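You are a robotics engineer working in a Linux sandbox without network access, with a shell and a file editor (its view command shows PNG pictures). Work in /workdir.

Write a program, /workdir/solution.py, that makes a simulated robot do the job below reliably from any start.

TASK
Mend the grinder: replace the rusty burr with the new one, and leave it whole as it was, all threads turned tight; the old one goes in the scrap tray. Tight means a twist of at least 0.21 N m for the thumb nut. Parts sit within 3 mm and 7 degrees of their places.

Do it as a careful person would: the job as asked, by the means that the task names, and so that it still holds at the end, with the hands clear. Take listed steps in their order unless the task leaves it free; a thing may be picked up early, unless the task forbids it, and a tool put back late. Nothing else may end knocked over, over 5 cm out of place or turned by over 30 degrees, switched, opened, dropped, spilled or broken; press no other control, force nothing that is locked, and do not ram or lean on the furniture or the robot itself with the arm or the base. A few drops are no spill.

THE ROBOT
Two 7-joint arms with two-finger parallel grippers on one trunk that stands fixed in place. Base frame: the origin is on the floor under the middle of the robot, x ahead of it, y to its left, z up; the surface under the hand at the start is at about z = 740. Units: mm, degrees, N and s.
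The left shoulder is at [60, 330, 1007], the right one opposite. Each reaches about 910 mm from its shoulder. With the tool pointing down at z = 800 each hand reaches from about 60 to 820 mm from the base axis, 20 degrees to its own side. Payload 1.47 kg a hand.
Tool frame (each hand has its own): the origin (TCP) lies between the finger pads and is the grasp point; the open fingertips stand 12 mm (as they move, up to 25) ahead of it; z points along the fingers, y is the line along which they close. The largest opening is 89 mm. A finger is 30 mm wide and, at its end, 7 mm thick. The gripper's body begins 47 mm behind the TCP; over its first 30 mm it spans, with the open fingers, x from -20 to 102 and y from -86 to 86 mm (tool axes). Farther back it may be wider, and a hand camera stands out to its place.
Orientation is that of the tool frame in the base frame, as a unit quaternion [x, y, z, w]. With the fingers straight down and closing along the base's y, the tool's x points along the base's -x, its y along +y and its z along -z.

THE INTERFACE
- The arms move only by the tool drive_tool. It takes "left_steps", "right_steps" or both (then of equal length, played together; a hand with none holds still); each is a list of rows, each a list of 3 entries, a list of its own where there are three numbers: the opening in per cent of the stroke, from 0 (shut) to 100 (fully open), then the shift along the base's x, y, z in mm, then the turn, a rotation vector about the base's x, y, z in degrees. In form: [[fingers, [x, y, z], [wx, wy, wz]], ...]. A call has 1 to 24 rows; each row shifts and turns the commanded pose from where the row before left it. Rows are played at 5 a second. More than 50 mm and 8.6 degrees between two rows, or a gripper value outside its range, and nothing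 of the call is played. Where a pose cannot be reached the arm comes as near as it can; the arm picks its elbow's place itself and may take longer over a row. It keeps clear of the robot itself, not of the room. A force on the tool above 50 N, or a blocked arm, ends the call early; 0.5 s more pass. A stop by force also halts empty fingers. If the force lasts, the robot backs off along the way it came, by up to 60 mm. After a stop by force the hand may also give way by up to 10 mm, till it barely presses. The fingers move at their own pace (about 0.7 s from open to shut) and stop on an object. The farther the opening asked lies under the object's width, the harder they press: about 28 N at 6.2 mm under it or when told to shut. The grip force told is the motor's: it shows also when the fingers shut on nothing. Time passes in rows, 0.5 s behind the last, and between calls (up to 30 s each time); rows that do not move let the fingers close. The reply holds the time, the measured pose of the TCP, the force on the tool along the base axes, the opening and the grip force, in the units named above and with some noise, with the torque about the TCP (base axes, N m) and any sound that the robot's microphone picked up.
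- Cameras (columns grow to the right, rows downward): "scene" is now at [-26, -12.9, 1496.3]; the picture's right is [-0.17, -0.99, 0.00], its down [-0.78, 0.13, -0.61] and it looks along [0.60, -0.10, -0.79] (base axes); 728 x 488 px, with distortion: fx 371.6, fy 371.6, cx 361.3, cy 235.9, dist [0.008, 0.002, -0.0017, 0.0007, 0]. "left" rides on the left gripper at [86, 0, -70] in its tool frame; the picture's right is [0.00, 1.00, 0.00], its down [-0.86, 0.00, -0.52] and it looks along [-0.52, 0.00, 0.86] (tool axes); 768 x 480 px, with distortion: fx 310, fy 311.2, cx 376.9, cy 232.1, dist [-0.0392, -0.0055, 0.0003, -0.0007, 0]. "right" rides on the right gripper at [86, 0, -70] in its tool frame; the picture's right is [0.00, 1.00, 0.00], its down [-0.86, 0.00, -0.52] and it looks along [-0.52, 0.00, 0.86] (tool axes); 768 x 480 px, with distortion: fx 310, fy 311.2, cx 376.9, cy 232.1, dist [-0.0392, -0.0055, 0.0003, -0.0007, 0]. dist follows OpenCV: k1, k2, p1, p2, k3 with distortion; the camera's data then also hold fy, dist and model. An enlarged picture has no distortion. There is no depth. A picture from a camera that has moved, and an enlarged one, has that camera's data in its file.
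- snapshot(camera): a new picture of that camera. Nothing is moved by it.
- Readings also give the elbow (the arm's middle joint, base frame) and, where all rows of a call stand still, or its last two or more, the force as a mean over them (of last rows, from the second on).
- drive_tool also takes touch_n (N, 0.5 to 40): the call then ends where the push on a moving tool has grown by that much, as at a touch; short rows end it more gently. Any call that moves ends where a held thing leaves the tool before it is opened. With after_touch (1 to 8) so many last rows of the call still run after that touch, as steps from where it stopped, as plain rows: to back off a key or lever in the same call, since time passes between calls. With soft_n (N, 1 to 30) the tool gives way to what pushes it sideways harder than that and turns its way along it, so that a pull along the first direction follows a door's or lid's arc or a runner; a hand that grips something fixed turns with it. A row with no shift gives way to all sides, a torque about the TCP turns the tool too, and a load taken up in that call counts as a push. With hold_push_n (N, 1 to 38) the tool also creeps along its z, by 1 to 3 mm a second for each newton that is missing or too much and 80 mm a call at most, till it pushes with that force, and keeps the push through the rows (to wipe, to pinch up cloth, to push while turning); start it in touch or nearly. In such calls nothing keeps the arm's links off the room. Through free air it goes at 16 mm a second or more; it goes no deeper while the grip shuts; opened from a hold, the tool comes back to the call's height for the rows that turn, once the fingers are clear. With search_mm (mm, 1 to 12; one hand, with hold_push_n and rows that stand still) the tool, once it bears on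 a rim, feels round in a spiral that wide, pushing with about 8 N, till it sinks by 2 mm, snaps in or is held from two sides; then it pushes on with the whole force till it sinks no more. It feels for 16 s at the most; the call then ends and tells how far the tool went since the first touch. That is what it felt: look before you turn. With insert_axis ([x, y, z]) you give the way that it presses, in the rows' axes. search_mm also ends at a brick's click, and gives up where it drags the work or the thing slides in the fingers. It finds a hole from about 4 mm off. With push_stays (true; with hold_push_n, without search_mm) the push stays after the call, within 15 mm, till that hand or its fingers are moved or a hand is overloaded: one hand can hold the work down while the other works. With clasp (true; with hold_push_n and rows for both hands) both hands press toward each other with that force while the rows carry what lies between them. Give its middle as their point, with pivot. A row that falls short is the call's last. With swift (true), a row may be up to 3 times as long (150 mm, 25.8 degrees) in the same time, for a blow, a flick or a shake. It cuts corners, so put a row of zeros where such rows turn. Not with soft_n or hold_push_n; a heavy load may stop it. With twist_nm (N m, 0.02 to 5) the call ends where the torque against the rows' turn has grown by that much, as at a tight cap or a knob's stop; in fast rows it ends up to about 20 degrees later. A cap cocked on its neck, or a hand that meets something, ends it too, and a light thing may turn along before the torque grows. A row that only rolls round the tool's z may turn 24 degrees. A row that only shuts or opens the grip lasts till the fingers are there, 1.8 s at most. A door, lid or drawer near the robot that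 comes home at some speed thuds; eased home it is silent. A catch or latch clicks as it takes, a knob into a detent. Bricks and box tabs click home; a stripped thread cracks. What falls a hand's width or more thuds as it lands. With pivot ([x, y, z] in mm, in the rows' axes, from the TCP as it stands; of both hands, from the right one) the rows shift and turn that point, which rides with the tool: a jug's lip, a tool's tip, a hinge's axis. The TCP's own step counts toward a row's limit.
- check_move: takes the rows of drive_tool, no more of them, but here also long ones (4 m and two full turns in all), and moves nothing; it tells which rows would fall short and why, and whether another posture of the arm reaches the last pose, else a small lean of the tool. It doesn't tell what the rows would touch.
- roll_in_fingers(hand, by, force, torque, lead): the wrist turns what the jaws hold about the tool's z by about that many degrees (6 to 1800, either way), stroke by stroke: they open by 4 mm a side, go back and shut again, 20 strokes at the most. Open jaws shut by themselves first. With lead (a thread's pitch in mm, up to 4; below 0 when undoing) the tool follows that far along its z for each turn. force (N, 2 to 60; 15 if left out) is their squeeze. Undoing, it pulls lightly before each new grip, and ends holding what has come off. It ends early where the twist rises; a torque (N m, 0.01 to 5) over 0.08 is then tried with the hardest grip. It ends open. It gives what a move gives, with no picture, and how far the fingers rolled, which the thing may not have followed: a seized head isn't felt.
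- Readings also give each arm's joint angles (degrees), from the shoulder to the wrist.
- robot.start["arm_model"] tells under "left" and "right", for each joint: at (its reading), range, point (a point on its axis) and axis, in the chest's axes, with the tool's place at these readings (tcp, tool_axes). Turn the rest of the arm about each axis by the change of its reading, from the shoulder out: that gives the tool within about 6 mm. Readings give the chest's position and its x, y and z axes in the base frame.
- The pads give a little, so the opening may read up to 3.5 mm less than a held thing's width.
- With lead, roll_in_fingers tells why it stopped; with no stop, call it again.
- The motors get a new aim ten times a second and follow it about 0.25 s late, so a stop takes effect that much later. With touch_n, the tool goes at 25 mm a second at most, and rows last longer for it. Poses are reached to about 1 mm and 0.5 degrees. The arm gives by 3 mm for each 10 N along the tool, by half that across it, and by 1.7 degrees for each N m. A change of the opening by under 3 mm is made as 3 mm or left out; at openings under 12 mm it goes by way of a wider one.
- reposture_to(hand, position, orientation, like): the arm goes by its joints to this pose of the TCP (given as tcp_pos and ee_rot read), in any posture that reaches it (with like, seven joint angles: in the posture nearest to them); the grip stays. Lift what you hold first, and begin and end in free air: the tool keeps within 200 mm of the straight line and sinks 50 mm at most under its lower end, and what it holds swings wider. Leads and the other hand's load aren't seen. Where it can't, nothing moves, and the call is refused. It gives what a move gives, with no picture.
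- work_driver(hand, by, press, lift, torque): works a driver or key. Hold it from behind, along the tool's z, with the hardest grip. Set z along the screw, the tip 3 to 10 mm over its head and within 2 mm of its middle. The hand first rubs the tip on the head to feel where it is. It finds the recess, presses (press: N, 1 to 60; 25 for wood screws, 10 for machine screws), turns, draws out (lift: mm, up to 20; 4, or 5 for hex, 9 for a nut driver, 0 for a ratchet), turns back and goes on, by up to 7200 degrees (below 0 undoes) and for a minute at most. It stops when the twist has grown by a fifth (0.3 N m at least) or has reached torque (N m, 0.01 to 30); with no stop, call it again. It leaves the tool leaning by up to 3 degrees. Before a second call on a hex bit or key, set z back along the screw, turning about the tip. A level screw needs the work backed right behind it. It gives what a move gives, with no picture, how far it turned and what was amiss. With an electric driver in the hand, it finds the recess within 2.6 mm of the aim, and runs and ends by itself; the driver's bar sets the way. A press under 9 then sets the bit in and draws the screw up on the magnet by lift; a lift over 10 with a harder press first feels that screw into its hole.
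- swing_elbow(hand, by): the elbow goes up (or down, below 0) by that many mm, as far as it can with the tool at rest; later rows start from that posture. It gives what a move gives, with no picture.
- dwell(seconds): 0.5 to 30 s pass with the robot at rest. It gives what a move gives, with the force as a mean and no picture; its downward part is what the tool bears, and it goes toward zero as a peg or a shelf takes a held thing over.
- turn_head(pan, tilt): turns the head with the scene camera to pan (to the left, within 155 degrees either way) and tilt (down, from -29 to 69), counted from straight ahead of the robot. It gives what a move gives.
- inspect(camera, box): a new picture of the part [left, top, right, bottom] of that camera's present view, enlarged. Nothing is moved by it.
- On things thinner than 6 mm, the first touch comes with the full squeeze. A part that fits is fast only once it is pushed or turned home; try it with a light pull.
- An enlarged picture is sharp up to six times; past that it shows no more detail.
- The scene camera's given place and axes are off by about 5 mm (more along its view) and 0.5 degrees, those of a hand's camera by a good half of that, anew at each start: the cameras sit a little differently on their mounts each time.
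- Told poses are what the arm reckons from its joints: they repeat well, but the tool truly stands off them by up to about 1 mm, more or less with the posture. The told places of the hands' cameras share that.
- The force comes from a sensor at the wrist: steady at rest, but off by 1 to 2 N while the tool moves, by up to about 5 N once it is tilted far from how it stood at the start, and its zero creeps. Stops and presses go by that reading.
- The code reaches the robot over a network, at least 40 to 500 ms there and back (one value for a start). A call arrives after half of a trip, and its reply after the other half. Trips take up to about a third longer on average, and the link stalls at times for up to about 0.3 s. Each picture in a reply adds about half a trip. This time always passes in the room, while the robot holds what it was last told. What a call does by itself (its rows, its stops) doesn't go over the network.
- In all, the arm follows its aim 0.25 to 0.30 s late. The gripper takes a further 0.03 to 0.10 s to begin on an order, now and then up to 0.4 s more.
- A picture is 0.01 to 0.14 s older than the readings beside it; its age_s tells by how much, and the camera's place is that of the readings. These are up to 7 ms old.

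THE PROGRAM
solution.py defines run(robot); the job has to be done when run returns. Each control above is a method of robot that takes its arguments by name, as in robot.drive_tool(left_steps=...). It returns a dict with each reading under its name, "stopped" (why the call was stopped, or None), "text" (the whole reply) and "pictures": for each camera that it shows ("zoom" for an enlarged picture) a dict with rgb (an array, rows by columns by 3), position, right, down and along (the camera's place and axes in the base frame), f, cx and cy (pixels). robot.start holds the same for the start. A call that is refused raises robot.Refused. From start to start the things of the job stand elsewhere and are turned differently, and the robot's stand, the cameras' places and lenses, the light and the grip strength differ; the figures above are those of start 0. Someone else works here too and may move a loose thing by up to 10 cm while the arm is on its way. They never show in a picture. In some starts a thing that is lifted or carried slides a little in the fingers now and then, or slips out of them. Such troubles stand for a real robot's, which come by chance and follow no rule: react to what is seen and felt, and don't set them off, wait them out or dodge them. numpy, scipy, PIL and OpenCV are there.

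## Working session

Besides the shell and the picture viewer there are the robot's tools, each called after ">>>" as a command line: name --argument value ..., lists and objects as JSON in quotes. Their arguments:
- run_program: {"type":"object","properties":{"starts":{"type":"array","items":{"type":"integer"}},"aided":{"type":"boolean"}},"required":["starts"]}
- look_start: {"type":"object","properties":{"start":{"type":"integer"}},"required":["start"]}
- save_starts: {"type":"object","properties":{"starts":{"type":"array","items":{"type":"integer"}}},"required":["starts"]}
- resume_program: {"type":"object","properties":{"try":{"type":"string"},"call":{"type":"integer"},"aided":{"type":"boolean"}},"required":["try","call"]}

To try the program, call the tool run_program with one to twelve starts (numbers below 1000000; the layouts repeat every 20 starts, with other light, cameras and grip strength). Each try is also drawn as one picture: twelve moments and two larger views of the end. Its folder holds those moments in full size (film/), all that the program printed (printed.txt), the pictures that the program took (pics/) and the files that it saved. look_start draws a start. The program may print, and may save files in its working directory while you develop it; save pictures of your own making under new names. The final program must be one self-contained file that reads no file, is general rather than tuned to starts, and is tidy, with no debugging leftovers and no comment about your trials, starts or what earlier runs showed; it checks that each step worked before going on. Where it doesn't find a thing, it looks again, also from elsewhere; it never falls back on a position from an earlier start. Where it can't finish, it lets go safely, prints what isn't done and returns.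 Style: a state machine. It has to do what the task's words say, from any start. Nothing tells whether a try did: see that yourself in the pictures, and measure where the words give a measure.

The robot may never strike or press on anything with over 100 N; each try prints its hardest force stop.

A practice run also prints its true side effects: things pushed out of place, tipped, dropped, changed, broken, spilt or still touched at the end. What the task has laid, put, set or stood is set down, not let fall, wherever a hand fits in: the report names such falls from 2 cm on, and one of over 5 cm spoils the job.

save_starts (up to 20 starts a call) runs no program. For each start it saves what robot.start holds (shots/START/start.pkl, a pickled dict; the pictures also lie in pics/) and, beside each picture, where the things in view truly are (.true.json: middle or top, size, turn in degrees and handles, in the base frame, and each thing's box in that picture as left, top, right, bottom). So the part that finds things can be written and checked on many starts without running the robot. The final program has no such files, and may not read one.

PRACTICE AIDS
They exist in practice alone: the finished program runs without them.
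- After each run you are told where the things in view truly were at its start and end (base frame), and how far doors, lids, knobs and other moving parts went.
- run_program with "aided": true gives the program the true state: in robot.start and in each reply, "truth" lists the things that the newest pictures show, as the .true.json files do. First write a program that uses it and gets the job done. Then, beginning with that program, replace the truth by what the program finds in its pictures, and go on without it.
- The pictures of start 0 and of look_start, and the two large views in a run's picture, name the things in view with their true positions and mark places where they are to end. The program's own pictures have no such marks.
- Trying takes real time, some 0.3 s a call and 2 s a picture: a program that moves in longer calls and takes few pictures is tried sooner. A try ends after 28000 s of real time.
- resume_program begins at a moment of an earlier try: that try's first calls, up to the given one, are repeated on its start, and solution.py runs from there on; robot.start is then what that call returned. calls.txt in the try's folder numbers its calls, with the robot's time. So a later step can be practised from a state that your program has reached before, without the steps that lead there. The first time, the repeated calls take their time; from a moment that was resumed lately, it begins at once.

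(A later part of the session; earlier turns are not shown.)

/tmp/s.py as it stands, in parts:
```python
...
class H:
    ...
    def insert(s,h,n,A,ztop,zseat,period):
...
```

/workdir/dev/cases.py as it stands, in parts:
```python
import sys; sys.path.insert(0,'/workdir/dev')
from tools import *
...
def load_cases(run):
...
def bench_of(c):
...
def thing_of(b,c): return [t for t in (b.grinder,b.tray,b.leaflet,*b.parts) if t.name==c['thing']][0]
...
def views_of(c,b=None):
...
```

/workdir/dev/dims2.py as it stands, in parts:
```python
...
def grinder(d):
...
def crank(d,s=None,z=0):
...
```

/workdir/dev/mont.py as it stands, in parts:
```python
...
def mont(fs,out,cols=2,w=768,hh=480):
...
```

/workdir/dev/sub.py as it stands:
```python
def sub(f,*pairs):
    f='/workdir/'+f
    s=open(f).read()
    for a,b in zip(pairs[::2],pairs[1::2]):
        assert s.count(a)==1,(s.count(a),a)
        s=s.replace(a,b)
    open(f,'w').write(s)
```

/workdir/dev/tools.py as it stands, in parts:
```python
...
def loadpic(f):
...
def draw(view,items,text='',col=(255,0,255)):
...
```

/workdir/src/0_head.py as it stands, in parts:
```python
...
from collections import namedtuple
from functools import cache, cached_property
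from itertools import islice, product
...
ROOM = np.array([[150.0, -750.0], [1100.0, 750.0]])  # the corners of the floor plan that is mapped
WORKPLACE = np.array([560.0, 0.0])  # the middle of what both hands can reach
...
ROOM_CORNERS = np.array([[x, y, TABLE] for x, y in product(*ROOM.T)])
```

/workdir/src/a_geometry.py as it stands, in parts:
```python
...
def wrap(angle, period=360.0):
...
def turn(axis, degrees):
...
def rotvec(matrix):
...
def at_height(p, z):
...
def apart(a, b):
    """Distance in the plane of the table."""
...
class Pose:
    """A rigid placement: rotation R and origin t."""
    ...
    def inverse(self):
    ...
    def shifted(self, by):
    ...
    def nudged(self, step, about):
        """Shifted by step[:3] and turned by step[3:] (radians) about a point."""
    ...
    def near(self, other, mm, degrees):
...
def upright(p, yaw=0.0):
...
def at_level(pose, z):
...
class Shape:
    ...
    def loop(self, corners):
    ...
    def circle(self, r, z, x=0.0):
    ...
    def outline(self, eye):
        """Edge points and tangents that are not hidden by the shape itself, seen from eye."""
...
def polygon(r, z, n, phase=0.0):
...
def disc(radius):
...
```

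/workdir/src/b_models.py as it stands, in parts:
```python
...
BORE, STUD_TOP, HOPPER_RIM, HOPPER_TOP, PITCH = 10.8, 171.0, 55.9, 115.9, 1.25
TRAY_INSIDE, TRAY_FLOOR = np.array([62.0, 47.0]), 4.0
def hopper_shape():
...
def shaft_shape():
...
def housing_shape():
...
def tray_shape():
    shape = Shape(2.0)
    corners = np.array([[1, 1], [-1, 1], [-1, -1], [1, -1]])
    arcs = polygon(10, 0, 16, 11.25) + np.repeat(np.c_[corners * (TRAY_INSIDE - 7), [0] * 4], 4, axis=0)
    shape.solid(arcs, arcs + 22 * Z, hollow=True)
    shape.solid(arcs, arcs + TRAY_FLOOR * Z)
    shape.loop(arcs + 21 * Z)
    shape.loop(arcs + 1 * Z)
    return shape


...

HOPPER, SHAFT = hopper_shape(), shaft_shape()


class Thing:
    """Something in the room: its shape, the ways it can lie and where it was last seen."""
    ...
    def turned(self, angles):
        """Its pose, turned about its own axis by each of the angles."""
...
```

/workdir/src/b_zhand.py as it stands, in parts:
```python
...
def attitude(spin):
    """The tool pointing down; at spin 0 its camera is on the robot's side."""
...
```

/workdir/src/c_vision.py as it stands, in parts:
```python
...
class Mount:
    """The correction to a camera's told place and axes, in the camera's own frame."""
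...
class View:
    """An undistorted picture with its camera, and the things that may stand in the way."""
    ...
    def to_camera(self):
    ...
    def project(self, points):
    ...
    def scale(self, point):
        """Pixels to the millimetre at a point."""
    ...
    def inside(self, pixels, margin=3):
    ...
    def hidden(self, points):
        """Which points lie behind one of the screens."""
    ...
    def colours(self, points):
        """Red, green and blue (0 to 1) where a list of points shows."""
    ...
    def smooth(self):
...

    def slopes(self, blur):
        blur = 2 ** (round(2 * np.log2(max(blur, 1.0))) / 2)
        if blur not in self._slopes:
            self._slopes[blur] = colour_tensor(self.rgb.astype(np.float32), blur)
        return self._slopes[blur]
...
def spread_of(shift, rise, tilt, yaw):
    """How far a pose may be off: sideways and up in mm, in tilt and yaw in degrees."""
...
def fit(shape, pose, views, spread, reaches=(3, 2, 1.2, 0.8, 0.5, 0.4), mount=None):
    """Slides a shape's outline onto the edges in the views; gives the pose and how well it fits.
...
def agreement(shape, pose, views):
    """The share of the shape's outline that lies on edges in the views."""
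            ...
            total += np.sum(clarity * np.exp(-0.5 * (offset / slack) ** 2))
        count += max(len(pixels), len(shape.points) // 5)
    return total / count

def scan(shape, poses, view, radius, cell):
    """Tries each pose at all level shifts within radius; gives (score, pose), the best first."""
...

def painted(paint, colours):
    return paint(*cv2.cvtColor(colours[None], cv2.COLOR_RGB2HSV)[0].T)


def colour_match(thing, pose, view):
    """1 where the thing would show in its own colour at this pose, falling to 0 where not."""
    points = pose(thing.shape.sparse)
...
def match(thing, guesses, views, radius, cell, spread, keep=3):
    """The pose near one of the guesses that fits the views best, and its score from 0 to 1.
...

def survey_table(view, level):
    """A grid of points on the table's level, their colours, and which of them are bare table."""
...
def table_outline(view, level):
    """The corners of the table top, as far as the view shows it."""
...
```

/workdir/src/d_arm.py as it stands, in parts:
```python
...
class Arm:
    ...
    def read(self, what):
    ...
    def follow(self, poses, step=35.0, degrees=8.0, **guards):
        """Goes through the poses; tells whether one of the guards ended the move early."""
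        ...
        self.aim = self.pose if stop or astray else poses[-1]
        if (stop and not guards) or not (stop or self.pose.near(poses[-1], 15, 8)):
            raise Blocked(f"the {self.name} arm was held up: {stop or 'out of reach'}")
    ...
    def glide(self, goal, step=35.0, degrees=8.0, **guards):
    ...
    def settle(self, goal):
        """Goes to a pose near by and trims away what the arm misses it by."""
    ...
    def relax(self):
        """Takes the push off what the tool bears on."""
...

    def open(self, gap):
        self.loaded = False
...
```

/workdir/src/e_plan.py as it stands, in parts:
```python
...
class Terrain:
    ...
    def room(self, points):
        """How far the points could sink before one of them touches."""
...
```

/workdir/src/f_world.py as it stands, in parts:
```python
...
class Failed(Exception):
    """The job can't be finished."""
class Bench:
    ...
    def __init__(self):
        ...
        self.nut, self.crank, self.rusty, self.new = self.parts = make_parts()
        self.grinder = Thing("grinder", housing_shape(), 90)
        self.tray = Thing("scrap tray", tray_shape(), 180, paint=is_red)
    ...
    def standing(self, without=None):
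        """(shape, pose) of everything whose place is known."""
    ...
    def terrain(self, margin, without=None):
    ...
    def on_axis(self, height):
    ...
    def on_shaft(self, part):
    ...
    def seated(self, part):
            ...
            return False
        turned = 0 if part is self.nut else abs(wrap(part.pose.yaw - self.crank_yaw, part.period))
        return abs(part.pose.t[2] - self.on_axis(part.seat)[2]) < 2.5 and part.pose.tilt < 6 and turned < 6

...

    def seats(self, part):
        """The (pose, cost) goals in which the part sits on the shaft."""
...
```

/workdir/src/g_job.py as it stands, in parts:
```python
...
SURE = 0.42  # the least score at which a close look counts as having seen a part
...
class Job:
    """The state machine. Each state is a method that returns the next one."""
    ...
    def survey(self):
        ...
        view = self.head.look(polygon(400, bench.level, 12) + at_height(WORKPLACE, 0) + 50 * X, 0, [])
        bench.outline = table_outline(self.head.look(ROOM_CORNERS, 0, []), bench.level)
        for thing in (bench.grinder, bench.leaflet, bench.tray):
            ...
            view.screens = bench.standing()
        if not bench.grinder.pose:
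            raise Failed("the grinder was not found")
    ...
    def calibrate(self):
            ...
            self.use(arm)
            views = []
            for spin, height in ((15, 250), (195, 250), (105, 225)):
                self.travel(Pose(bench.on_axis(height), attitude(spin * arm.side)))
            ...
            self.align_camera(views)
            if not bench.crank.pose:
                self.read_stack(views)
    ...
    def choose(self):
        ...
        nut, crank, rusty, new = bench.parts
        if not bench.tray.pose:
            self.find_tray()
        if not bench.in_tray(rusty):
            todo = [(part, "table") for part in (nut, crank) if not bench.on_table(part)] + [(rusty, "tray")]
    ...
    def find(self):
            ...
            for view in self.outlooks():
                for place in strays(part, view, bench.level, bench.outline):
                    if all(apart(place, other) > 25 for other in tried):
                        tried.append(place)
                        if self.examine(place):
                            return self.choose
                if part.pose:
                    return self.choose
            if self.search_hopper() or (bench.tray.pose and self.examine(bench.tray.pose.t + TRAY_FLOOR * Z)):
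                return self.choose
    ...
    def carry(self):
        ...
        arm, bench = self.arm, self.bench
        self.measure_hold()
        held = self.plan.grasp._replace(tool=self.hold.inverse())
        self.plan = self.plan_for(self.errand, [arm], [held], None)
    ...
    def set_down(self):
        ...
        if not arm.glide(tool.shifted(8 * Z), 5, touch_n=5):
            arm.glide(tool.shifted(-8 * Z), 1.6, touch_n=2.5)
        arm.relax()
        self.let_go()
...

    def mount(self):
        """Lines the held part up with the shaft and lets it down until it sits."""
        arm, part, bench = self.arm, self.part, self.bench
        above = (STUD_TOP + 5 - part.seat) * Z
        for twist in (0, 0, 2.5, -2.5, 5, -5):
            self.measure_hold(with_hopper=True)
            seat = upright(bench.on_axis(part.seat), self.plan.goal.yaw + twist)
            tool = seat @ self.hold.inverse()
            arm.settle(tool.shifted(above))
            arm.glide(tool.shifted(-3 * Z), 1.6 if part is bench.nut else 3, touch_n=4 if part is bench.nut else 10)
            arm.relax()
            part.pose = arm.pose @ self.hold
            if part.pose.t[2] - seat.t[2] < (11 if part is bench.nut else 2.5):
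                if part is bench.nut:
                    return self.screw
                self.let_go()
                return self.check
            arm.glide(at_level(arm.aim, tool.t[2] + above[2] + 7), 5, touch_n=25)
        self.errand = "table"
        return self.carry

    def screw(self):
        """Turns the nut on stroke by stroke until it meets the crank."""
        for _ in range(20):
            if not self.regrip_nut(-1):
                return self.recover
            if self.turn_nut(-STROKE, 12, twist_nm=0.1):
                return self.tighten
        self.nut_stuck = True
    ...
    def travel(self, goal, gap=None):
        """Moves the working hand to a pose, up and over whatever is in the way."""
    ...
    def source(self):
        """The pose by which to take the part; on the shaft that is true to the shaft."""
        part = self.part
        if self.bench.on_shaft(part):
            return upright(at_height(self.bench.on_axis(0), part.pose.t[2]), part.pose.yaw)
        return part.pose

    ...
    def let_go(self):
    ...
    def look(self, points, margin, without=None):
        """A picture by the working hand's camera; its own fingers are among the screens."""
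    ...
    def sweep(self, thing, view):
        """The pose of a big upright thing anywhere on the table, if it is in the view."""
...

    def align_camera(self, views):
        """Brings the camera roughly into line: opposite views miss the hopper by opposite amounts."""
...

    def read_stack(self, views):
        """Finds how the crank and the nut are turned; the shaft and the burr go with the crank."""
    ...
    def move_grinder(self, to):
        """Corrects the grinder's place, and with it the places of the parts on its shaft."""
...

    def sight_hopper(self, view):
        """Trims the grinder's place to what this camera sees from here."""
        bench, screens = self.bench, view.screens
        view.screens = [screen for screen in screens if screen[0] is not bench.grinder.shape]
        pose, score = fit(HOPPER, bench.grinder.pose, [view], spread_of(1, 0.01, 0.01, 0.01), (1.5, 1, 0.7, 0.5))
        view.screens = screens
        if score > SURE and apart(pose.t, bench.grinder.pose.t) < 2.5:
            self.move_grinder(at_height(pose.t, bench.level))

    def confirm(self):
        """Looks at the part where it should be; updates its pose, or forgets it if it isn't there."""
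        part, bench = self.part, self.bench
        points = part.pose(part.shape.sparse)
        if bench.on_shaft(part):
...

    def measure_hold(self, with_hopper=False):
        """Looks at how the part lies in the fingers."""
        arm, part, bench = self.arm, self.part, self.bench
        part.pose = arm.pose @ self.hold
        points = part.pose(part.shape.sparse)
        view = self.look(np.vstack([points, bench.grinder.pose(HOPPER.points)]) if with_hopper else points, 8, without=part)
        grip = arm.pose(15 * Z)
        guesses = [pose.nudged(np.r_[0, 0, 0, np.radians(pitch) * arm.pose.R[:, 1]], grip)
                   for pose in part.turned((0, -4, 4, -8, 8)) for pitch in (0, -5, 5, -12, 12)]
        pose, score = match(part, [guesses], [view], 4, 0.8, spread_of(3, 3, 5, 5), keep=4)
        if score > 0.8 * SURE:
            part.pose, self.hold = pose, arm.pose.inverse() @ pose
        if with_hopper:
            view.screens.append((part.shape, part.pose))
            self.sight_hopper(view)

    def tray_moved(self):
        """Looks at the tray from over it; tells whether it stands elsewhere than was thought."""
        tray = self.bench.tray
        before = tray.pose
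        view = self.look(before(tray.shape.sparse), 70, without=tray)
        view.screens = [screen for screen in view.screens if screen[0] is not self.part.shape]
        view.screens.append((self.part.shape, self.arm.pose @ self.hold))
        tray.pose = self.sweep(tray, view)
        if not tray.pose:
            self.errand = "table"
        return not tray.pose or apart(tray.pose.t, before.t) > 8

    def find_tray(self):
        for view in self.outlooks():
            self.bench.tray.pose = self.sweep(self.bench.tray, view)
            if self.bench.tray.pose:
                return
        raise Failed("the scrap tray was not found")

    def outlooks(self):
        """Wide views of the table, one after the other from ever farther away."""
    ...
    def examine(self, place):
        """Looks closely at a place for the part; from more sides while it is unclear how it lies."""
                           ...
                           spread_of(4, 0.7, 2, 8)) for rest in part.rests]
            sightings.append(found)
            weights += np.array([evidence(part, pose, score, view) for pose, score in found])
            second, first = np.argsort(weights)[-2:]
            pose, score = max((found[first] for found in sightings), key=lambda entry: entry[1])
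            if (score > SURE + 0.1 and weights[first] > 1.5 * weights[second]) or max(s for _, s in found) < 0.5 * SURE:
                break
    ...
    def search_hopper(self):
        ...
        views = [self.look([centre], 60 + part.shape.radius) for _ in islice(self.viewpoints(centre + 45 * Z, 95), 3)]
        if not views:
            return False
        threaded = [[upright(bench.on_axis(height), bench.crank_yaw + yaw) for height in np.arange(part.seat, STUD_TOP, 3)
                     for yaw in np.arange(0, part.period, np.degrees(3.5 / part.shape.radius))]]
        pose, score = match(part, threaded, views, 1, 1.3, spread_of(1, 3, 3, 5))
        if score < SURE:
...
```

```bash
cd /workdir && cat > /tmp/e.py <<'EOF'
import sys; sys.path.insert(0,'/workdir/dev')
from sub import sub
sub('src/c_vision.py',
'''        count += max(len(pixels), len(shape.points) // 5)
''','''        count += max(len(pixels), 0.6 * len(shape.outline(pose.inverse()(view.eye))[0]))
''',
'''    def slopes(self, blur):''','''    def stencil(self, paint):
        """The same view, showing only where there is a paint."""
        mask = painted(paint, self.smooth.reshape(-1, 3)).reshape(self.rgb.shape[:2])
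        view = copy(self)
        view.rgb, view._slopes, view._grains = np.dstack([120 * mask] * 3), {}, {}
        return view

    def slopes(self, blur):''',
'''def survey_table(view, level):''','''def calibrate_mount(views, grinder):
    """Finds the hopper in views from round it; what differs between them is the camera's error.

    Corrects the mount, and gives the grinder's place and how well all agrees.
    """
    mount, rows, places = views[0].mount, [], []
    mount.correction = Pose()
    for view in views:
        guesses = [[grinder.shifted(height * Z) for height in range(-14, 15, 2)]]
        pose, _ = match(Thing("hopper", HOPPER, 360), guesses, [view], 40, 0.8, spread_of(3, 3, 0.1, 0.1))
        if not pose:
            return grinder, 0.0
        rows.append(np.c_[X, Y, view.told.R.T])
        places.append(pose.t - grinder.t)
    x, y, *error = np.linalg.lstsq(np.vstack(rows), np.concatenate(places))[0]
    mount.correction = Pose(error)
    return fit(HOPPER, grinder.shifted([x, y, 0]), views, spread_of(3, 0.1, 0.01, 0.01), (1.5, 1, 0.7, 0.5), mount)


def hopper_offset(view, grinder):
    """How far from the grinder's supposed place the view shows it."""
    view = copy(view)
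    view.screens = [screen for screen in view.screens if screen[0] is not HOUSING]
    pose, score = match(Thing("hopper", HOPPER, 360), [[grinder]], [view], 5, 0.6, spread_of(2, 0.01, 0.01, 0.01))
    return at_height(pose.t - grinder.t, 0) if score > 0.4 and apart(pose.t, grinder.t) < 6 else np.zeros(3)


def survey_table(view, level):''')
sub('src/0_head.py','from functools','from copy import copy\nfrom functools')
sub('src/b_models.py','HOPPER, SHAFT = hopper_shape(), shaft_shape()','HOPPER, SHAFT = hopper_shape(), shaft_shape()\nHOUSING = housing_shape()')
sub('src/f_world.py','housing_shape(), 90','HOUSING, 90')
EOF
python /tmp/e.py; cat > /tmp/t3.py <<'EOF'
import sys; sys.path.insert(0,'/workdir/dev')
from cases import *
for run in ['016_start0']+['017_start%d'%k for k in range(1,7)]:
    cs=load_cases(run); fs=sorted(glob.glob(cs[0]['dir']+'/pics/*_zoom.png'))
    g=upright(at_height(cs[0]['pose'][0],740))
    for a in (2,5):
        if len(fs)<a+3: continue
        m=Mount(3.5,.35); vs=[View(loadpic(f),m) for f in fs[a:a+3]]
        t=time.time(); p,s=calibrate_mount(vs,g)
        print(run,a,p.t.round(1),'%.2f'%s,m.correction.t.round(1),rotvec(m.correction.R).round(2),'%.1fs'%(time.time()-t))
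    for c in cs:
        if c['who'] in('confirm','measure_hold') and apart(c['first'][0],(570,40))<8 and run[-1] in '12' and c['k']<40:
            b=bench_of(c); v=views_of(c,b)[0]; part=thing_of(b,c)
            if c['who']=='measure_hold': v.screens.append((part.shape,part.pose))
            t=time.time();o=hopper_offset(v,b.grinder.pose)
            print('    ',c['k'],c['who'],c['thing'],o.round(1),(b.grinder.pose.t+o).round(1),'%.2f'%agreement(HOPPER,b.grinder.pose.shifted(o),[View(loadpic(v.file),v.mount,v.screens[1:])]),'%.1fs'%(time.time()-t))
EOF
python /tmp/t3.py
```

```text
016_start0 2 [566.5  41.7 740. ] 0.41 [0.9 3.  8.8] [-0.   -0.02 -0.  ] 0.6s
016_start0 5 [570.6  39.5 740. ] 0.86 [ 0.1 -1.2 -1.5] [-0.02  0.05  0.03] 0.6s
017_start1 2 [569.6  38.5 740. ] 0.84 [ 1.4  1.1 -4.7] [ 0.17 -0.16 -0.1 ] 0.6s
017_start1 5 [570.   39.7 740. ] 0.71 [0.2 1.8 1.1] [ 0.02 -0.03 -0.02] 0.4s
     24 confirm thumb nut [0. 0. 0.] [570.3  40.7 740.6] 0.88 0.1s
     25 confirm thumb nut [ 0. -0.  0.] [570.7  40.7 740.6] 0.76 0.1s
     26 measure_hold thumb nut [0. 0. 0.] [570.7  40.8 740.6] 0.12 0.2s
     28 confirm crank [-0.  0.  0.] [570.   40.8 740.6] 0.89 0.1s
     29 confirm crank [0. 0. 0.] [570.6  40.6 740.6] 0.71 0.1s
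     30 measure_hold crank [-0.  -0.1  0. ] [570.6  40.5 740.6] 0.90 0.1s
     32 confirm rusty burr [-0.6 -2.6  0. ] [569.9  38.  740.6] 0.92 0.1s
     33 confirm rusty burr [-0.4 -2.5  0. ] [570.1  38.1 740.6] 0.89 0.2s
     34 measure_hold rusty burr [0. 0. 0.] [570.6  40.6 740.6] 0.09 0.2s
017_start2 2 [573.6  38.3 740. ] 0.44 [ 0.4  0.5 10.4] [ 0.06 -0.01 -0.02] 0.6s
017_start2 5 [572.2  40.3 740. ] 0.44 [-0.6 -0.4 -9.4] [-0.07  0.02  0.03] 0.6s
     16 confirm thumb nut [ 0. -0.  0.] [570.6  39.6 740.6] 0.89 0.2s
     17 confirm thumb nut [-0. -0.  0.] [570.4  39.2 740.6] 0.76 0.2s
     18 measure_hold thumb nut [0. 0. 0.] [570.4  39.2 740.6] 0.31 0.2s
     20 confirm crank [ 0. -0.  0.] [571.1  37.8 740.6] 0.90 0.1s
     21 confirm crank [-0. -0.  0.] [570.6  37.6 740.6] 0.81 0.2s
     22 confirm crank [0. 0. 0.] [570.8  37.7 740.6] 0.90 0.2s
     23 confirm crank [-0.  0.  0.] [570.8  37.5 740.6] 0.82 0.2s
     24 measure_hold crank [0. 0. 0.] [570.8  37.5 740.6] 0.28 0.1s
     26 confirm rusty burr [0. 0. 0.] [570.8  37.7 740.6] 0.91 0.2s
     27 confirm rusty burr [-0. -0.  0.] [570.8  37.4 740.6] 0.90 0.2s
     28 measure_hold rusty burr [0. 0. 0.] [570.8  37.4 740.6] 0.25 0.2s
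     36 measure_hold new burr [-0.6  2.5  0. ] [570.2  39.9 740.6] 0.86 0.1s
     37 measure_hold new burr [-0.6  2.7  0. ] [570.2  40.1 740.6] 0.85 0.2s
     38 measure_hold new burr [-0.4  2.5  0. ] [570.4  39.9 740.6] 0.86 0.2s
     39 measure_hold new burr [-0.4  2.5  0. ] [570.3  39.9 740.6] 0.87 0.2s
017_start3 2 [571.   42.3 740. ] 0.44 [ -1.2  -3.4 -11.3] [0.01 0.03 0.01] 0.6s
017_start3 5 [569.5  38.9 740. ] 0.86 [ 1.6 -1.5 -5.3] [ 0.16 -0.06 -0.02] 0.6s
017_start4 2 [571.7  39.7 740. ] 0.80 [ 3.5  1.  -4. ] [-0.08 -0.28 -0.19] 0.6s
017_start4 5 [569.6  40.  740. ] 0.85 [-1.3 -1.1 -0.7] [-0.03 -0.01  0.  ] 0.6s
017_start5 2 [576.3  39.4 740. ] 0.31 [ 2.3  2.  -7.3] [-0.01 -0.01 -0.  ] 0.8s
017_start6 2 [569.4  39.1 740. ] 0.85 [-3.7  2.7 -3. ] [-0.02  0.05 -0.  ] 0.6s
017_start6 5 [569.8  37.8 740. ] 0.86 [0.1 0.  5.9] [-0.06 -0.09 -0.05] 0.6s
```

```bash
cd /workdir && cat > /tmp/t4.py <<'EOF'
import sys; sys.path.insert(0,'/workdir/dev')
from cases import *
ims=[]
for run in ['016_start0','017_start5']:
    cs=load_cases(run); fs=sorted(glob.glob(cs[0]['dir']+'/pics/*_zoom.png'))
    g=upright(at_height(cs[0]['pose'][0],740))
    m=Mount(3.5,.35); vs=[View(loadpic(f),m) for f in fs[2:5]]
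    for v in vs:
        r=scan(HOPPER,[g.shifted(h*Z) for h in range(-14,15,2)],v,40,0.8)
        print(run,[(round(s,2),int(p.t[2]-740)) for s,p in r[:8]])
        p,s=match(Thing("hopper", HOPPER, 360), [[g.shifted(h*Z) for h in range(-14,15,2)]], [v], 40, 0.8, spread_of(3, 3, 0.1, 0.1))
        print('   ',p.t.round(1),round(s,2), v.scale(p.t+115*Z))
        ims.append(draw(v,[(HOPPER,p)],'%.2f'%s))
mont(ims,'/tmp/a.png',3,512,320)
EOF
python /tmp/t4.py
```

```text
016_start0 [(0.85, 4), (0.85, 2), (0.84, 0), (0.82, 6), (0.79, -2), (0.73, -4), (0.72, 8), (0.68, 10)]
    [573.1  39.6 740.5] 0.88 2.2247531580132542
016_start0 [(0.81, -10), (0.8, -8), (0.79, -12), (0.75, -6), (0.71, -14), (0.69, -4), (0.67, -2), (0.66, 0)]
    [557.4  42.8 724.1] 0.45 1.9948878511194068
016_start0 [(0.85, 0), (0.84, 2), (0.82, 4), (0.82, -2), (0.77, -4), (0.71, 6), (0.68, 10), (0.67, 8)]
    [568.   36.2 740.2] 0.85 2.2139265224587974
017_start5 [(0.75, -2), (0.75, 0), (0.72, -4), (0.69, 2), (0.67, 4), (0.66, 6), (0.66, -6), (0.65, -8)]
    [576.4  43.5 740.3] 0.41 2.118180995007811
017_start5 [(0.64, 14), (0.6, 12), (0.56, 10), (0.54, 6), (0.54, 8), (0.51, 4), (0.46, 2), (0.45, 0)]
    [578.   35.1 754.2] 0.49 2.422663341461313
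017_start5 [(0.68, 14), (0.68, 12), (0.66, 10), (0.6, 8), (0.55, 6), (0.53, 4), (0.5, 2), (0.47, 0)]
    [575.4  41.1 747.2] 0.89 2.3309079202204677
```

View /tmp/a.png

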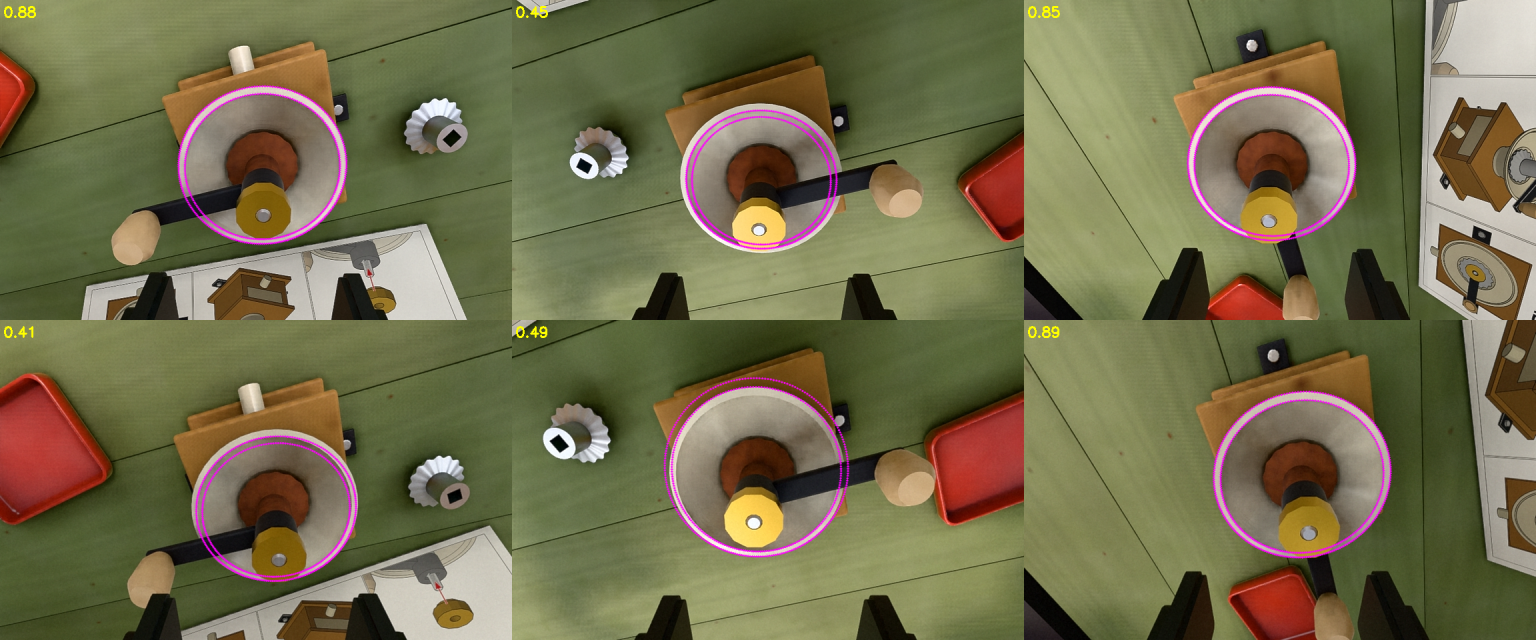

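```bash
cd /workdir && cat > /tmp/e.py <<'EOF'
import sys; sys.path.insert(0,'/workdir/dev')
from sub import sub
sub('src/c_vision.py',
'''        guesses = [[grinder.shifted(height * Z) for height in range(-14, 15, 2)]]
        pose, _ = match(Thing("hopper", HOPPER, 360), guesses, [view], 40, 0.8, spread_of(3, 3, 0.1, 0.1))
''','''        guesses = [grinder.shifted(height * Z) for height in range(-14, 15, 2)]
        pose, _ = match(Thing("hopper", HOPPER, 360), [guesses], [view], 40, 0.8, spread_of(3, 3, 0.1, 0.1), len(guesses))
''')
EOF
python /tmp/e.py; python /tmp/t3.py | grep -v "^   "
cat > /tmp/t5.py <<'EOF'
import sys; sys.path.insert(0,'/workdir/dev')
from cases import *
class J: pass
for run in ['016_start0']+['017_start%d'%k for k in range(1,7)]:
    cs=load_cases(run); fs=sorted(glob.glob(cs[0]['dir']+'/pics/*_zoom.png'))
    outline=table_outline(View(loadpic(fs[1]),Mount(1,1)),740)
    tr=None
    for c in cs:
        if c['who']=='sweep' and c['thing']=='scrap tray':
            b=bench_of(c); b.outline=outline; v=views_of(c,b)[0]; j=J(); j.bench=b
            t=time.time(); p=Job.sweep(j,b.tray,v.stencil(is_red))
            T=c['truth']['scrap tray']
            print(run,c['k'],'old',c['pose'][0].round(0)[:2],round(c['score'],2),'new',p and (p.t.round(0)[:2],round(p.yaw),round(agreement(b.tray.shape,p,[v.stencil(is_red)]),2)),T['centre'],T['yaw'],'%.1fs'%(time.time()-t))
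EOF
python /tmp/t5.py
```

```text
016_start0 2 [568.8  40.1 740. ] 0.85 [-1.2  3.   1.8] [-0.2   0.39  0.26] 1.3s
016_start0 5 [570.6  39.5 740. ] 0.86 [ 0.1 -1.2 -1.5] [-0.02  0.05  0.03] 1.1s
017_start1 2 [569.6  38.5 740. ] 0.84 [ 1.4  1.1 -4.7] [ 0.17 -0.16 -0.1 ] 1.2s
017_start1 5 [570.   39.7 740. ] 0.71 [0.2 1.8 1.1] [ 0.02 -0.03 -0.02] 1.1s
017_start2 2 [570.9  37.8 740. ] 0.87 [0.7 1.9 2.4] [ 0.16 -0.05 -0.03] 1.0s
017_start2 5 [570.2  39.4 740. ] 0.85 [-0.4 -0.6 -1.8] [ 0.16 -0.04 -0.02] 0.9s
017_start3 2 [569.2  41.8 740. ] 0.89 [-1.4 -3.7 -2.4] [0.22 0.02 0.02] 1.3s
017_start3 5 [569.5  38.9 740. ] 0.86 [ 1.6 -1.5 -5.3] [ 0.17 -0.04 -0.03] 1.3s
017_start4 2 [571.5  39.9 740. ] 0.81 [ 3.1  1.  -3.6] [-0.09 -0.24 -0.16] 1.3s
017_start4 5 [569.6  40.  740. ] 0.85 [-1.3 -1.2 -0.7] [-0.04 -0.01  0.  ] 1.3s
017_start5 2 [572.   39.8 740. ] 0.85 [ 2.6  2.5 -7.2] [0.18 0.1  0.04] 1.3s
017_start6 2 [569.4  39.1 740. ] 0.85 [-3.7  2.7 -3. ] [-0.02  0.05 -0.  ] 1.3s
017_start6 5 [569.8  37.8 740. ] 0.86 [0.1 0.  5.9] [-0.06 -0.09 -0.05] 1.3s
016_start0 2 old [ 467. -230.] 0.66 new (array([ 471., -231.]), -60, np.float64(0.51)) [465.0, -223.0, 751.0] -60.0 4.8s
016_start0 24 old [ 465. -222.] 0.72 new (array([ 465., -222.]), -59, np.float64(0.54)) [465.0, -223.0, 751.0] -60.0 4.1s
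017_start1 2 old [ 540. -183.] 0.55 new (array([ 544., -184.]), -61, np.float64(0.52)) [543.0, -192.0, 751.0] -61.0 5.6s
017_start1 35 old [ 538. -175.] 0.21 new None [543.0, -192.0, 751.0] -61.0 4.9s
017_start1 38 old [ 539. -187.] 0.43 new None [543.0, -192.0, 751.0] -61.0 4.8s
017_start1 50 old [ 542. -192.] 0.66 new None [543.0, -192.0, 751.0] -61.0 2.7sTraceback (most recent call last):
  File "/tmp/t5.py", line 12, in <module>
    T=c['truth']['scrap tray']
      ~~~~~~~~~~^^^^^^^^^^^^^^
KeyError: 'scrap tray'
```

```bash
cd /workdir && cat > /tmp/t6.py <<'EOF'
import sys; sys.path.insert(0,'/workdir/dev')
from cases import *
ims=[]
for run,ks in (('017_start1',(35,38,50)),('017_start2',(29,))):
    cs={c['k']:c for c in load_cases(run)}
    for k in ks:
        c=cs[k]; b=bench_of(c); v=views_of(c,b)[0]
        T=c['truth'].get('scrap tray',dict(centre=[621,-228],yaw=-90)); p=upright(at_height(T['centre'],740),T['yaw'])
        ims.append(draw(v,[(b.tray.shape,p)],str(k))); ims.append(v.stencil(is_red).rgb.astype(np.uint8))
mont(ims,'/tmp/a.png',4,384,240)
EOF
python /tmp/t6.py
```

```text
(no output)
```

View /tmp/a.png

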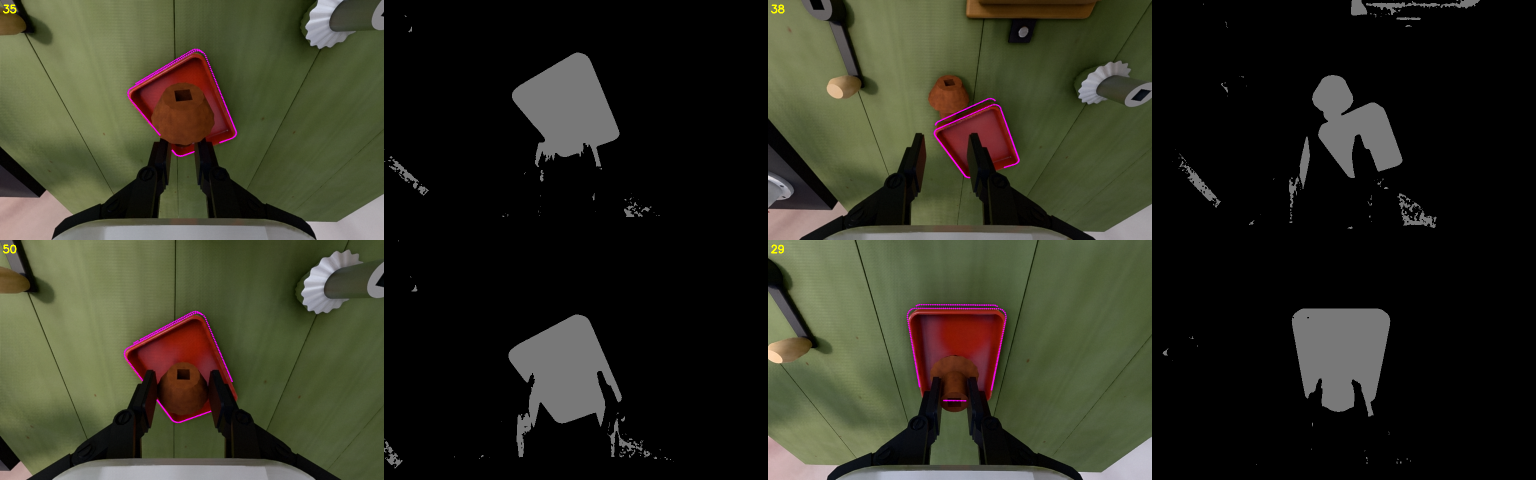

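```bash
cd /workdir && cat > /tmp/e.py <<'EOF'
import sys,re; sys.path.insert(0,'/workdir/dev')
from sub import sub
def cut(f,a,b,new):
    p='/workdir/'+f; s=open(p).read(); i=s.index(a); j=s.index(b,i) if b else len(s)
    open(p,'w').write(s[:i]+new+s[j:])
cut('src/c_vision.py','    def stencil(','    def slopes(','')
cut('src/c_vision.py','def painted(','def colour_match','''def painted(paint, colours):
    """Which of the colours are of a paint."""
    return paint(*cv2.cvtColor(colours.reshape(1, -1, 3), cv2.COLOR_RGB2HSV)[0].T).reshape(colours.shape[:-1])


''')
cut('src/c_vision.py','def survey_table(',None,'''class Chart:
    """A view laid out on a level: a grid of points, their colours, and which show bare table."""

    CELL = 3.0

    def __init__(self, view, level):
        x, y = np.meshgrid(*(np.arange(low, high, self.CELL) for low, high in ROOM.T), indexing="ij")
        self.points = points = np.dstack([x, y, np.full_like(x, level)])
        seen = view.inside(view.project(points)) & (view.to_camera(points)[..., 2] > 50)
        seen[seen] = ~view.hidden(points[seen])
        self.seen = cv2.erode(seen.astype(np.uint8), disc(2)) > 0
        self.colours = view.colours(points.reshape(-1, 3)).reshape(points.shape)
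        tint = self.colours / (self.colours.sum(2, keepdims=True) + 0.01)
        central = self.seen & (np.linalg.norm(points[..., :2] - WORKPLACE, axis=2) < 350)
        usual = np.median(tint[central], axis=0) if central.any() else np.ones(3)
        self.bare = self.seen & (np.linalg.norm(tint - usual, axis=2) < 0.07)

    def table_outline(self):
        """The corners of the table top, as far as it shows."""
        plain = cv2.morphologyEx(self.bare.astype(np.uint8), cv2.MORPH_OPEN, disc(4)) > 0
        return cv2.convexHull(self.points[plain][:, :2].astype(np.float32))

    def patch(self, paint, half):
        """The middle and the heading of a painted rectangle with these half sides, if there is one."""
        field = (self.seen * np.where(painted(paint, self.colours), 1, -1)).astype(np.float32)
        offsets = self.CELL * np.dstack(np.mgrid[-40:41, -40:41])
        found = []
        for yaw in range(0, 180, 3):
            beyond = (np.abs(offsets @ turn(Z, yaw)[:2, :2]) - half).max(2)
            kernel = np.select([beyond < 0, beyond < 20], [1.0, -1.0])
            scores = cv2.filter2D(field, -1, kernel / np.abs(kernel).sum())
            found.append((scores.max(), yaw, self.points.reshape(-1, 3)[scores.argmax()]))
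        score, yaw, middle = max(found, key=lambda entry: entry[0])
        return upright(middle, yaw) if score > 0.45 else None

    def strays(self, paint, outline, count=3):
        """Places on the table where something of a paint lies, those on open table first."""
        top = np.zeros(self.seen.shape, np.uint8)
        cv2.fillConvexPoly(top, ((outline[:, 0] - ROOM[0]) / self.CELL)[:, ::-1].astype(np.int32), 1)
        odd = self.seen & ~self.bare & (cv2.erode(top, disc(5)) > 0) & painted(paint, self.colours)
        density = cv2.GaussianBlur(odd.astype(np.float32), (0, 0), 3)
        density *= 0.3 + cv2.GaussianBlur((self.bare | odd).astype(np.float32), (0, 0), 12) ** 2
        for _ in range(count):
            row, column = np.unravel_index(density.argmax(), density.shape)
            if density[row, column] < 0.1:
                return
            yield self.points[row, column]
            cv2.circle(density, (int(column), int(row)), 15, 0.0, -1)
''')
sub('src/b_models.py','''    shape.loop(arcs + 21 * Z)
    shape.loop(arcs + 1 * Z)
''','')
sub('src/f_world.py','''    def seats(self, part):''','''    def may_lie(self, part, pose):
        """Whether a pose is over the table and clear of the other things."""
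        points = pose(part.shape.sparse)
        sunk = self.terrain(0, without=part).room(points[:, None]) < -4
        return sunk.mean() < 0.2 and cv2.pointPolygonTest(self.outline, points.mean(0)[:2], False) > 0

    def seats(self, part):''',
'''        turned = 0 if part is self.nut else abs(wrap(part.pose.yaw - self.crank_yaw, part.period))
        return abs(part.pose.t[2] - self.on_axis(part.seat)[2]) < 2.5 and part.pose.tilt < 6 and turned < 6''',
'''        turned = 0 if part is self.nut else abs(wrap(part.pose.yaw - self.crank_yaw, part.period))
        return abs(part.pose.t[2] - self.on_axis(part.seat)[2]) < 3 and part.pose.tilt < 6 and turned < 7''')

G='src/g_job.py'
cut(G,'        bench.outline = table_outline','        if not bench.grinder.pose:','''        bench.outline = Chart(self.head.look(ROOM_CORNERS, 0, []), bench.level).table_outline()
        for thing in (bench.grinder, bench.leaflet):
            thing.pose = self.sweep(thing, view)
            view.screens = bench.standing()
        self.sight_tray(view)
''')
cut(G,'            views = []\n            for spin, height','            if not bench.crank.pose:','''            views = self.circle_grinder()
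''')
sub(G,'''                for place in strays(part, view, bench.level, bench.outline):
                    if all(apart(place, other) > 25 for other in tried):
                        tried.append(place)
                        if self.examine(place):
                            return self.choose
                if part.pose:
                    return self.choose
''','''                for place in Chart(view, bench.level + 10).strays(part.paint, bench.outline):
                    if all(apart(place, other) > 25 for other in tried):
                        tried.append(place)
                        if self.examine(at_height(place, bench.level)):
                            return self.choose
''')
cut(G,'    def align_camera(','    def read_stack(','''    def circle_grinder(self):
        """Views of the grinder from three sides, with the hand's camera brought into line by them."""
        bench, arm = self.bench, self.arm
        for first in (15, 40, 65):
            views = []
            for spin, height in ((0, 250), (180, 250), (90, 225)):
                self.travel(Pose(bench.on_axis(height), attitude((first + spin) * arm.side)))
                views.append(self.look(bench.grinder.pose(polygon(85, 140, 12)), 15))
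                views[-1].screens = views[-1].screens[-1:]
            pose, score = calibrate_mount(views, bench.grinder.pose)
            if score > 0.55:
                self.move_grinder(at_height(pose.t, bench.level))
                return views
        raise Failed("the grinder isn't where it was seen")

''')
cut(G,'    def sight_hopper(','    def confirm(','''    def sight_hopper(self, view):
        """Trims the grinder's place to what this arm's camera sees from here."""
        grinder = self.bench.grinder.pose
        self.move_grinder(grinder.t + hopper_offset(view, grinder))

    def sight_tray(self, view):
        """Takes the tray's place from a view; tells whether it shows there."""
        bench = self.bench
        pose = Chart(view, bench.level + 16).patch(bench.tray.paint, TRAY_INSIDE + 3)
        bench.tray.pose = pose and at_level(pose, bench.level)
        return bool(pose)

''')
cut(G,'    def measure_hold(','    def outlooks(','''    def measure_hold(self, with_hopper=False):
        """Looks at how the part lies in the fingers; tells whether that could be seen."""
        arm, part, bench = self.arm, self.part, self.bench
        part.pose = arm.pose @ self.hold
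        points = part.pose(part.shape.sparse)
        view = self.look(np.vstack([points, bench.grinder.pose(HOPPER.points)]) if with_hopper else points, 8, part)
        grip, pivot = arm.pose(15 * Z), np.radians(arm.pose.R[:, 1])
        guesses = [pose.nudged(np.r_[0, 0, 0, pitch * pivot], grip)
                   for pose in part.turned((0, -4, 4, -8, 8)) for pitch in (0, -5, 5, -12, 12)]
        pose, score = match(part, [guesses], [view], 4, 0.8, spread_of(3, 3, 5, 5), keep=4)
        if score < SURE + 0.1:
            guesses = [[part.pose.shifted(slide * arm.pose.axis).nudged(np.r_[0, 0, 0, pitch * pivot], grip)
                        for pitch in range(0, 360, 10)] for slide in (0, 7, 14, 21)]
            wide = self.look([grip], 10 + 2 * part.shape.radius, part)
            slid = match(part, guesses, [wide], 15, 1.3, spread_of(4, 6, 8, 8), keep=8)
            pose, score = slid if slid[1] > score + 0.05 else (pose, score)
        if score > 0.9 * SURE:
            part.pose, self.hold = pose, arm.pose.inverse() @ pose
        if with_hopper:
            view.screens.append((part.shape, part.pose))
            self.sight_hopper(view)
        return score > 0.9 * SURE

    def tray_moved(self):
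        """Looks at the tray from over it; tells whether it stands elsewhere than was thought."""
        tray = self.bench.tray
        before = tray.pose
        self.part.pose = self.arm.pose @ self.hold
        if not self.sight_tray(self.look(before(tray.shape.sparse), 100, without=tray)):
            self.errand = "table"
        return not tray.pose or apart(tray.pose.t, before.t) > 10

''')
sub(G,'''        if not bench.tray.pose:
            self.find_tray()
''','''        if not (bench.tray.pose or any(self.sight_tray(view) for view in self.outlooks())):
            raise Failed("the scrap tray was not found")
''',
'''        self.measure_hold()
        held''','''        if not self.measure_hold():
            self.hold, self.errand = self.hold.shifted(20 * Z), "table"
        held''',
'''            arm.glide(tool.shifted(-8 * Z), 1.6, touch_n=2.5)
''','''            arm.glide(tool.shifted(-30 * Z), 1.6, touch_n=2.5)
''',
'''            if (score > SURE + 0.1 and''','''            if (score > SURE + 0.1 and''',
'''            sightings.append(found)
''','''            found = [(pose, score if pose and self.bench.may_lie(part, pose) else 0.0) for pose, score in found]
            sightings.append(found)
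''',
'weights += np.array(','weights = weights + np.array(',
'''        if not views:
            return False
''','''        if not views:
            return False
        for view in views:
            view.told = view.told @ Pose(hopper_offset(view, bench.grinder.pose))
''',
'''        if self.bench.on_shaft(part):
            return upright(at_height(self.bench.on_axis(0), part.pose.t[2]), part.pose.yaw)
''','''        if part is not bench.nut and bench.seated(part):
            return upright(bench.on_axis(part.seat), part.pose.yaw)
        if bench.on_shaft(part):
            return upright(at_height(bench.on_axis(0), part.pose.t[2]), part.pose.yaw)
''',
'''on the shaft that is true to the shaft."""
        part = self.part
''','''on the shaft that is true to the shaft."""
        part, bench = self.part, self.bench
''')
cut(G,'    def mount(','    def screw(','''    def mount(self):
        """Lines the held part up with the shaft and lets it down until it sits."""
        arm, part, bench = self.arm, self.part, self.bench
        above = (STUD_TOP + 5 - part.seat) * Z
        pace, push, enough = (1.6, 4, 11) if part is bench.nut else (3, 10, 2.5)
        for twist in (0, 0, 3, -3):
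            if not self.measure_hold(with_hopper=True):
                break
            seat = upright(bench.on_axis(part.seat), self.plan.goal.yaw + twist)
            tool = seat @ self.hold.inverse()
            if tool.tilt < 168:
                break
            arm.settle(tool.shifted(above))
            arm.glide(tool.shifted(-3 * Z), pace, touch_n=push)
            if arm.pose.t[2] - tool.t[2] > enough:
                arm.feel_for_hole(push)
            arm.relax()
            part.pose = arm.pose @ self.hold
            if arm.pose.t[2] - tool.t[2] < enough:
                if part is bench.nut:
                    return self.screw
                self.let_go()
                return self.check
            arm.glide(at_level(arm.aim, tool.t[2] + above[2] + 7), 5, touch_n=25)
        self.errand = "table"
        return self.carry

''')
sub('src/d_arm.py','''    def open(self, gap):''','''    def feel_for_hole(self, push):
        """Feels round with what bears on a rim until it sinks in, and pushes it home."""
        self.follow([self.aim], hold_push_n=push, search_mm=3, insert_axis=[0, 0, -1])
        self.aim = self.pose

    def open(self, gap):''',
'''        if (stop and not guards) or not (stop or self.pose.near(poses[-1], 15, 8)):''',
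'''        if not guards and (stop or not self.pose.near(poses[-1], 15, 8)):''')
EOF
python /tmp/e.py; cat > /tmp/t5.py <<'EOF'
import sys; sys.path.insert(0,'/workdir/dev')
from cases import *
class J: pass
for run in ['016_start0']+['017_start%d'%k for k in range(1,7)]:
    cs=load_cases(run); fs=sorted(glob.glob(cs[0]['dir']+'/pics/*_zoom.png'))
    outline=Chart(View(loadpic(fs[1]),Mount(1,1)),740).table_outline()
    for c in cs:
        if c['who']=='sweep' and c['thing']=='scrap tray':
            b=bench_of(c); b.outline=outline; v=views_of(c,b)[0]; j=J(); j.bench=b
            t=time.time(); Job.sight_tray(j,v); p=b.tray.pose
            T=c['truth'].get('scrap tray',dict(centre=0,yaw=0))
            print(run,c['k'],'old',c['pose'][0].round(0)[:2],'new',p and (p.t.round(0)[:2],round(p.yaw)),T['centre'],T['yaw'],'%.1fs'%(time.time()-t))
            if c['k']==2:
                v.screens=b.standing(); print('     strays',[p[:2] for p in Chart(v,750).strays(is_grey,outline)], outline[:,0].min(0),outline[:,0].max(0))
    for c in cs:
        if c['who']=='measure_hold' and c['score']<0.5: print('low',run,c['k'])
EOF
python /tmp/t5.py
```

```text
016_start0 2 old [ 467. -230.] new (array([ 471., -231.]), 117) [465.0, -223.0, 751.0] -60.0 0.8s
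     strays [array([606., 192.]), array([ 708., -219.]), array([720., 165.])] [ 165. -750.] [1086.  663.]
016_start0 24 old [ 465. -222.] new (array([ 465., -222.]), 120) [465.0, -223.0, 751.0] -60.0 0.8s
017_start1 2 old [ 540. -183.] new (array([ 543., -183.]), 117) [543.0, -192.0, 751.0] -61.0 0.8s
     strays [array([669., -81.]), array([714., -78.]), array([747., 267.])] [ 168. -576.] [1098.  681.]
017_start1 35 old [ 538. -175.] new (array([ 543., -192.]), 120) [543.0, -192.0, 751.0] -61.0 0.9s
017_start1 38 old [ 539. -187.] new (array([ 540., -189.]), 117) [543.0, -192.0, 751.0] -61.0 1.0s
017_start1 50 old [ 542. -192.] new (array([ 543., -195.]), 123) [543.0, -192.0, 751.0] -61.0 0.8s
low 017_start1 34
low 017_start1 36
017_start2 2 old [ 612. -229.] new (array([ 612., -234.]), 87) 0 0 0.8s
     strays [array([423., -18.]), array([741., 402.]), array([729., 345.])] [ 162. -594.] [1068.  747.]
017_start2 29 old [ 633. -231.] new (array([ 621., -228.]), 87) [621.0, -228.0, 751.0] -90.0 0.9s
017_start2 31 old [ 634. -233.] new (array([ 621., -228.]), 87) [621.0, -228.0, 751.0] -90.0 1.1s
017_start3 2 old [ 619. -226.] new (array([ 624., -228.]), 126) 0 0 0.8s
     strays [array([375.,  54.]), array([645., 324.]), array([660., 273.])] [ 159. -594.] [1098.  747.]
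017_start3 27 old [ 633. -218.] new (array([ 636., -222.]), 123) [633.0, -221.0, 751.0] -57.0 0.9s
017_start4 2 old [ 487. -152.] new (array([ 489., -156.]), 102) [489.0, -161.0, 751.0] -80.0 0.8s
     strays [array([519., 240.]), array([564., 249.]), array([759., 288.])] [ 165. -582.] [1098.  681.]
017_start5 2 old [ 486. -180.] new (array([ 489., -183.]), 99) [499.0, -178.0, 751.0] -81.0 1.4s
     strays [array([606., 186.]), array([651., 189.]), array([678., 228.])] [ 156. -594.] [1098.  651.]
017_start6 2 old [ 470. -135.] new (array([ 471., -135.]), 93) [475.0, -134.0, 751.0] -85.0 1.0s
     strays [array([642., 183.]), array([687., 186.]), array([747., 267.])] [ 177. -585.] [1098.  747.]
```

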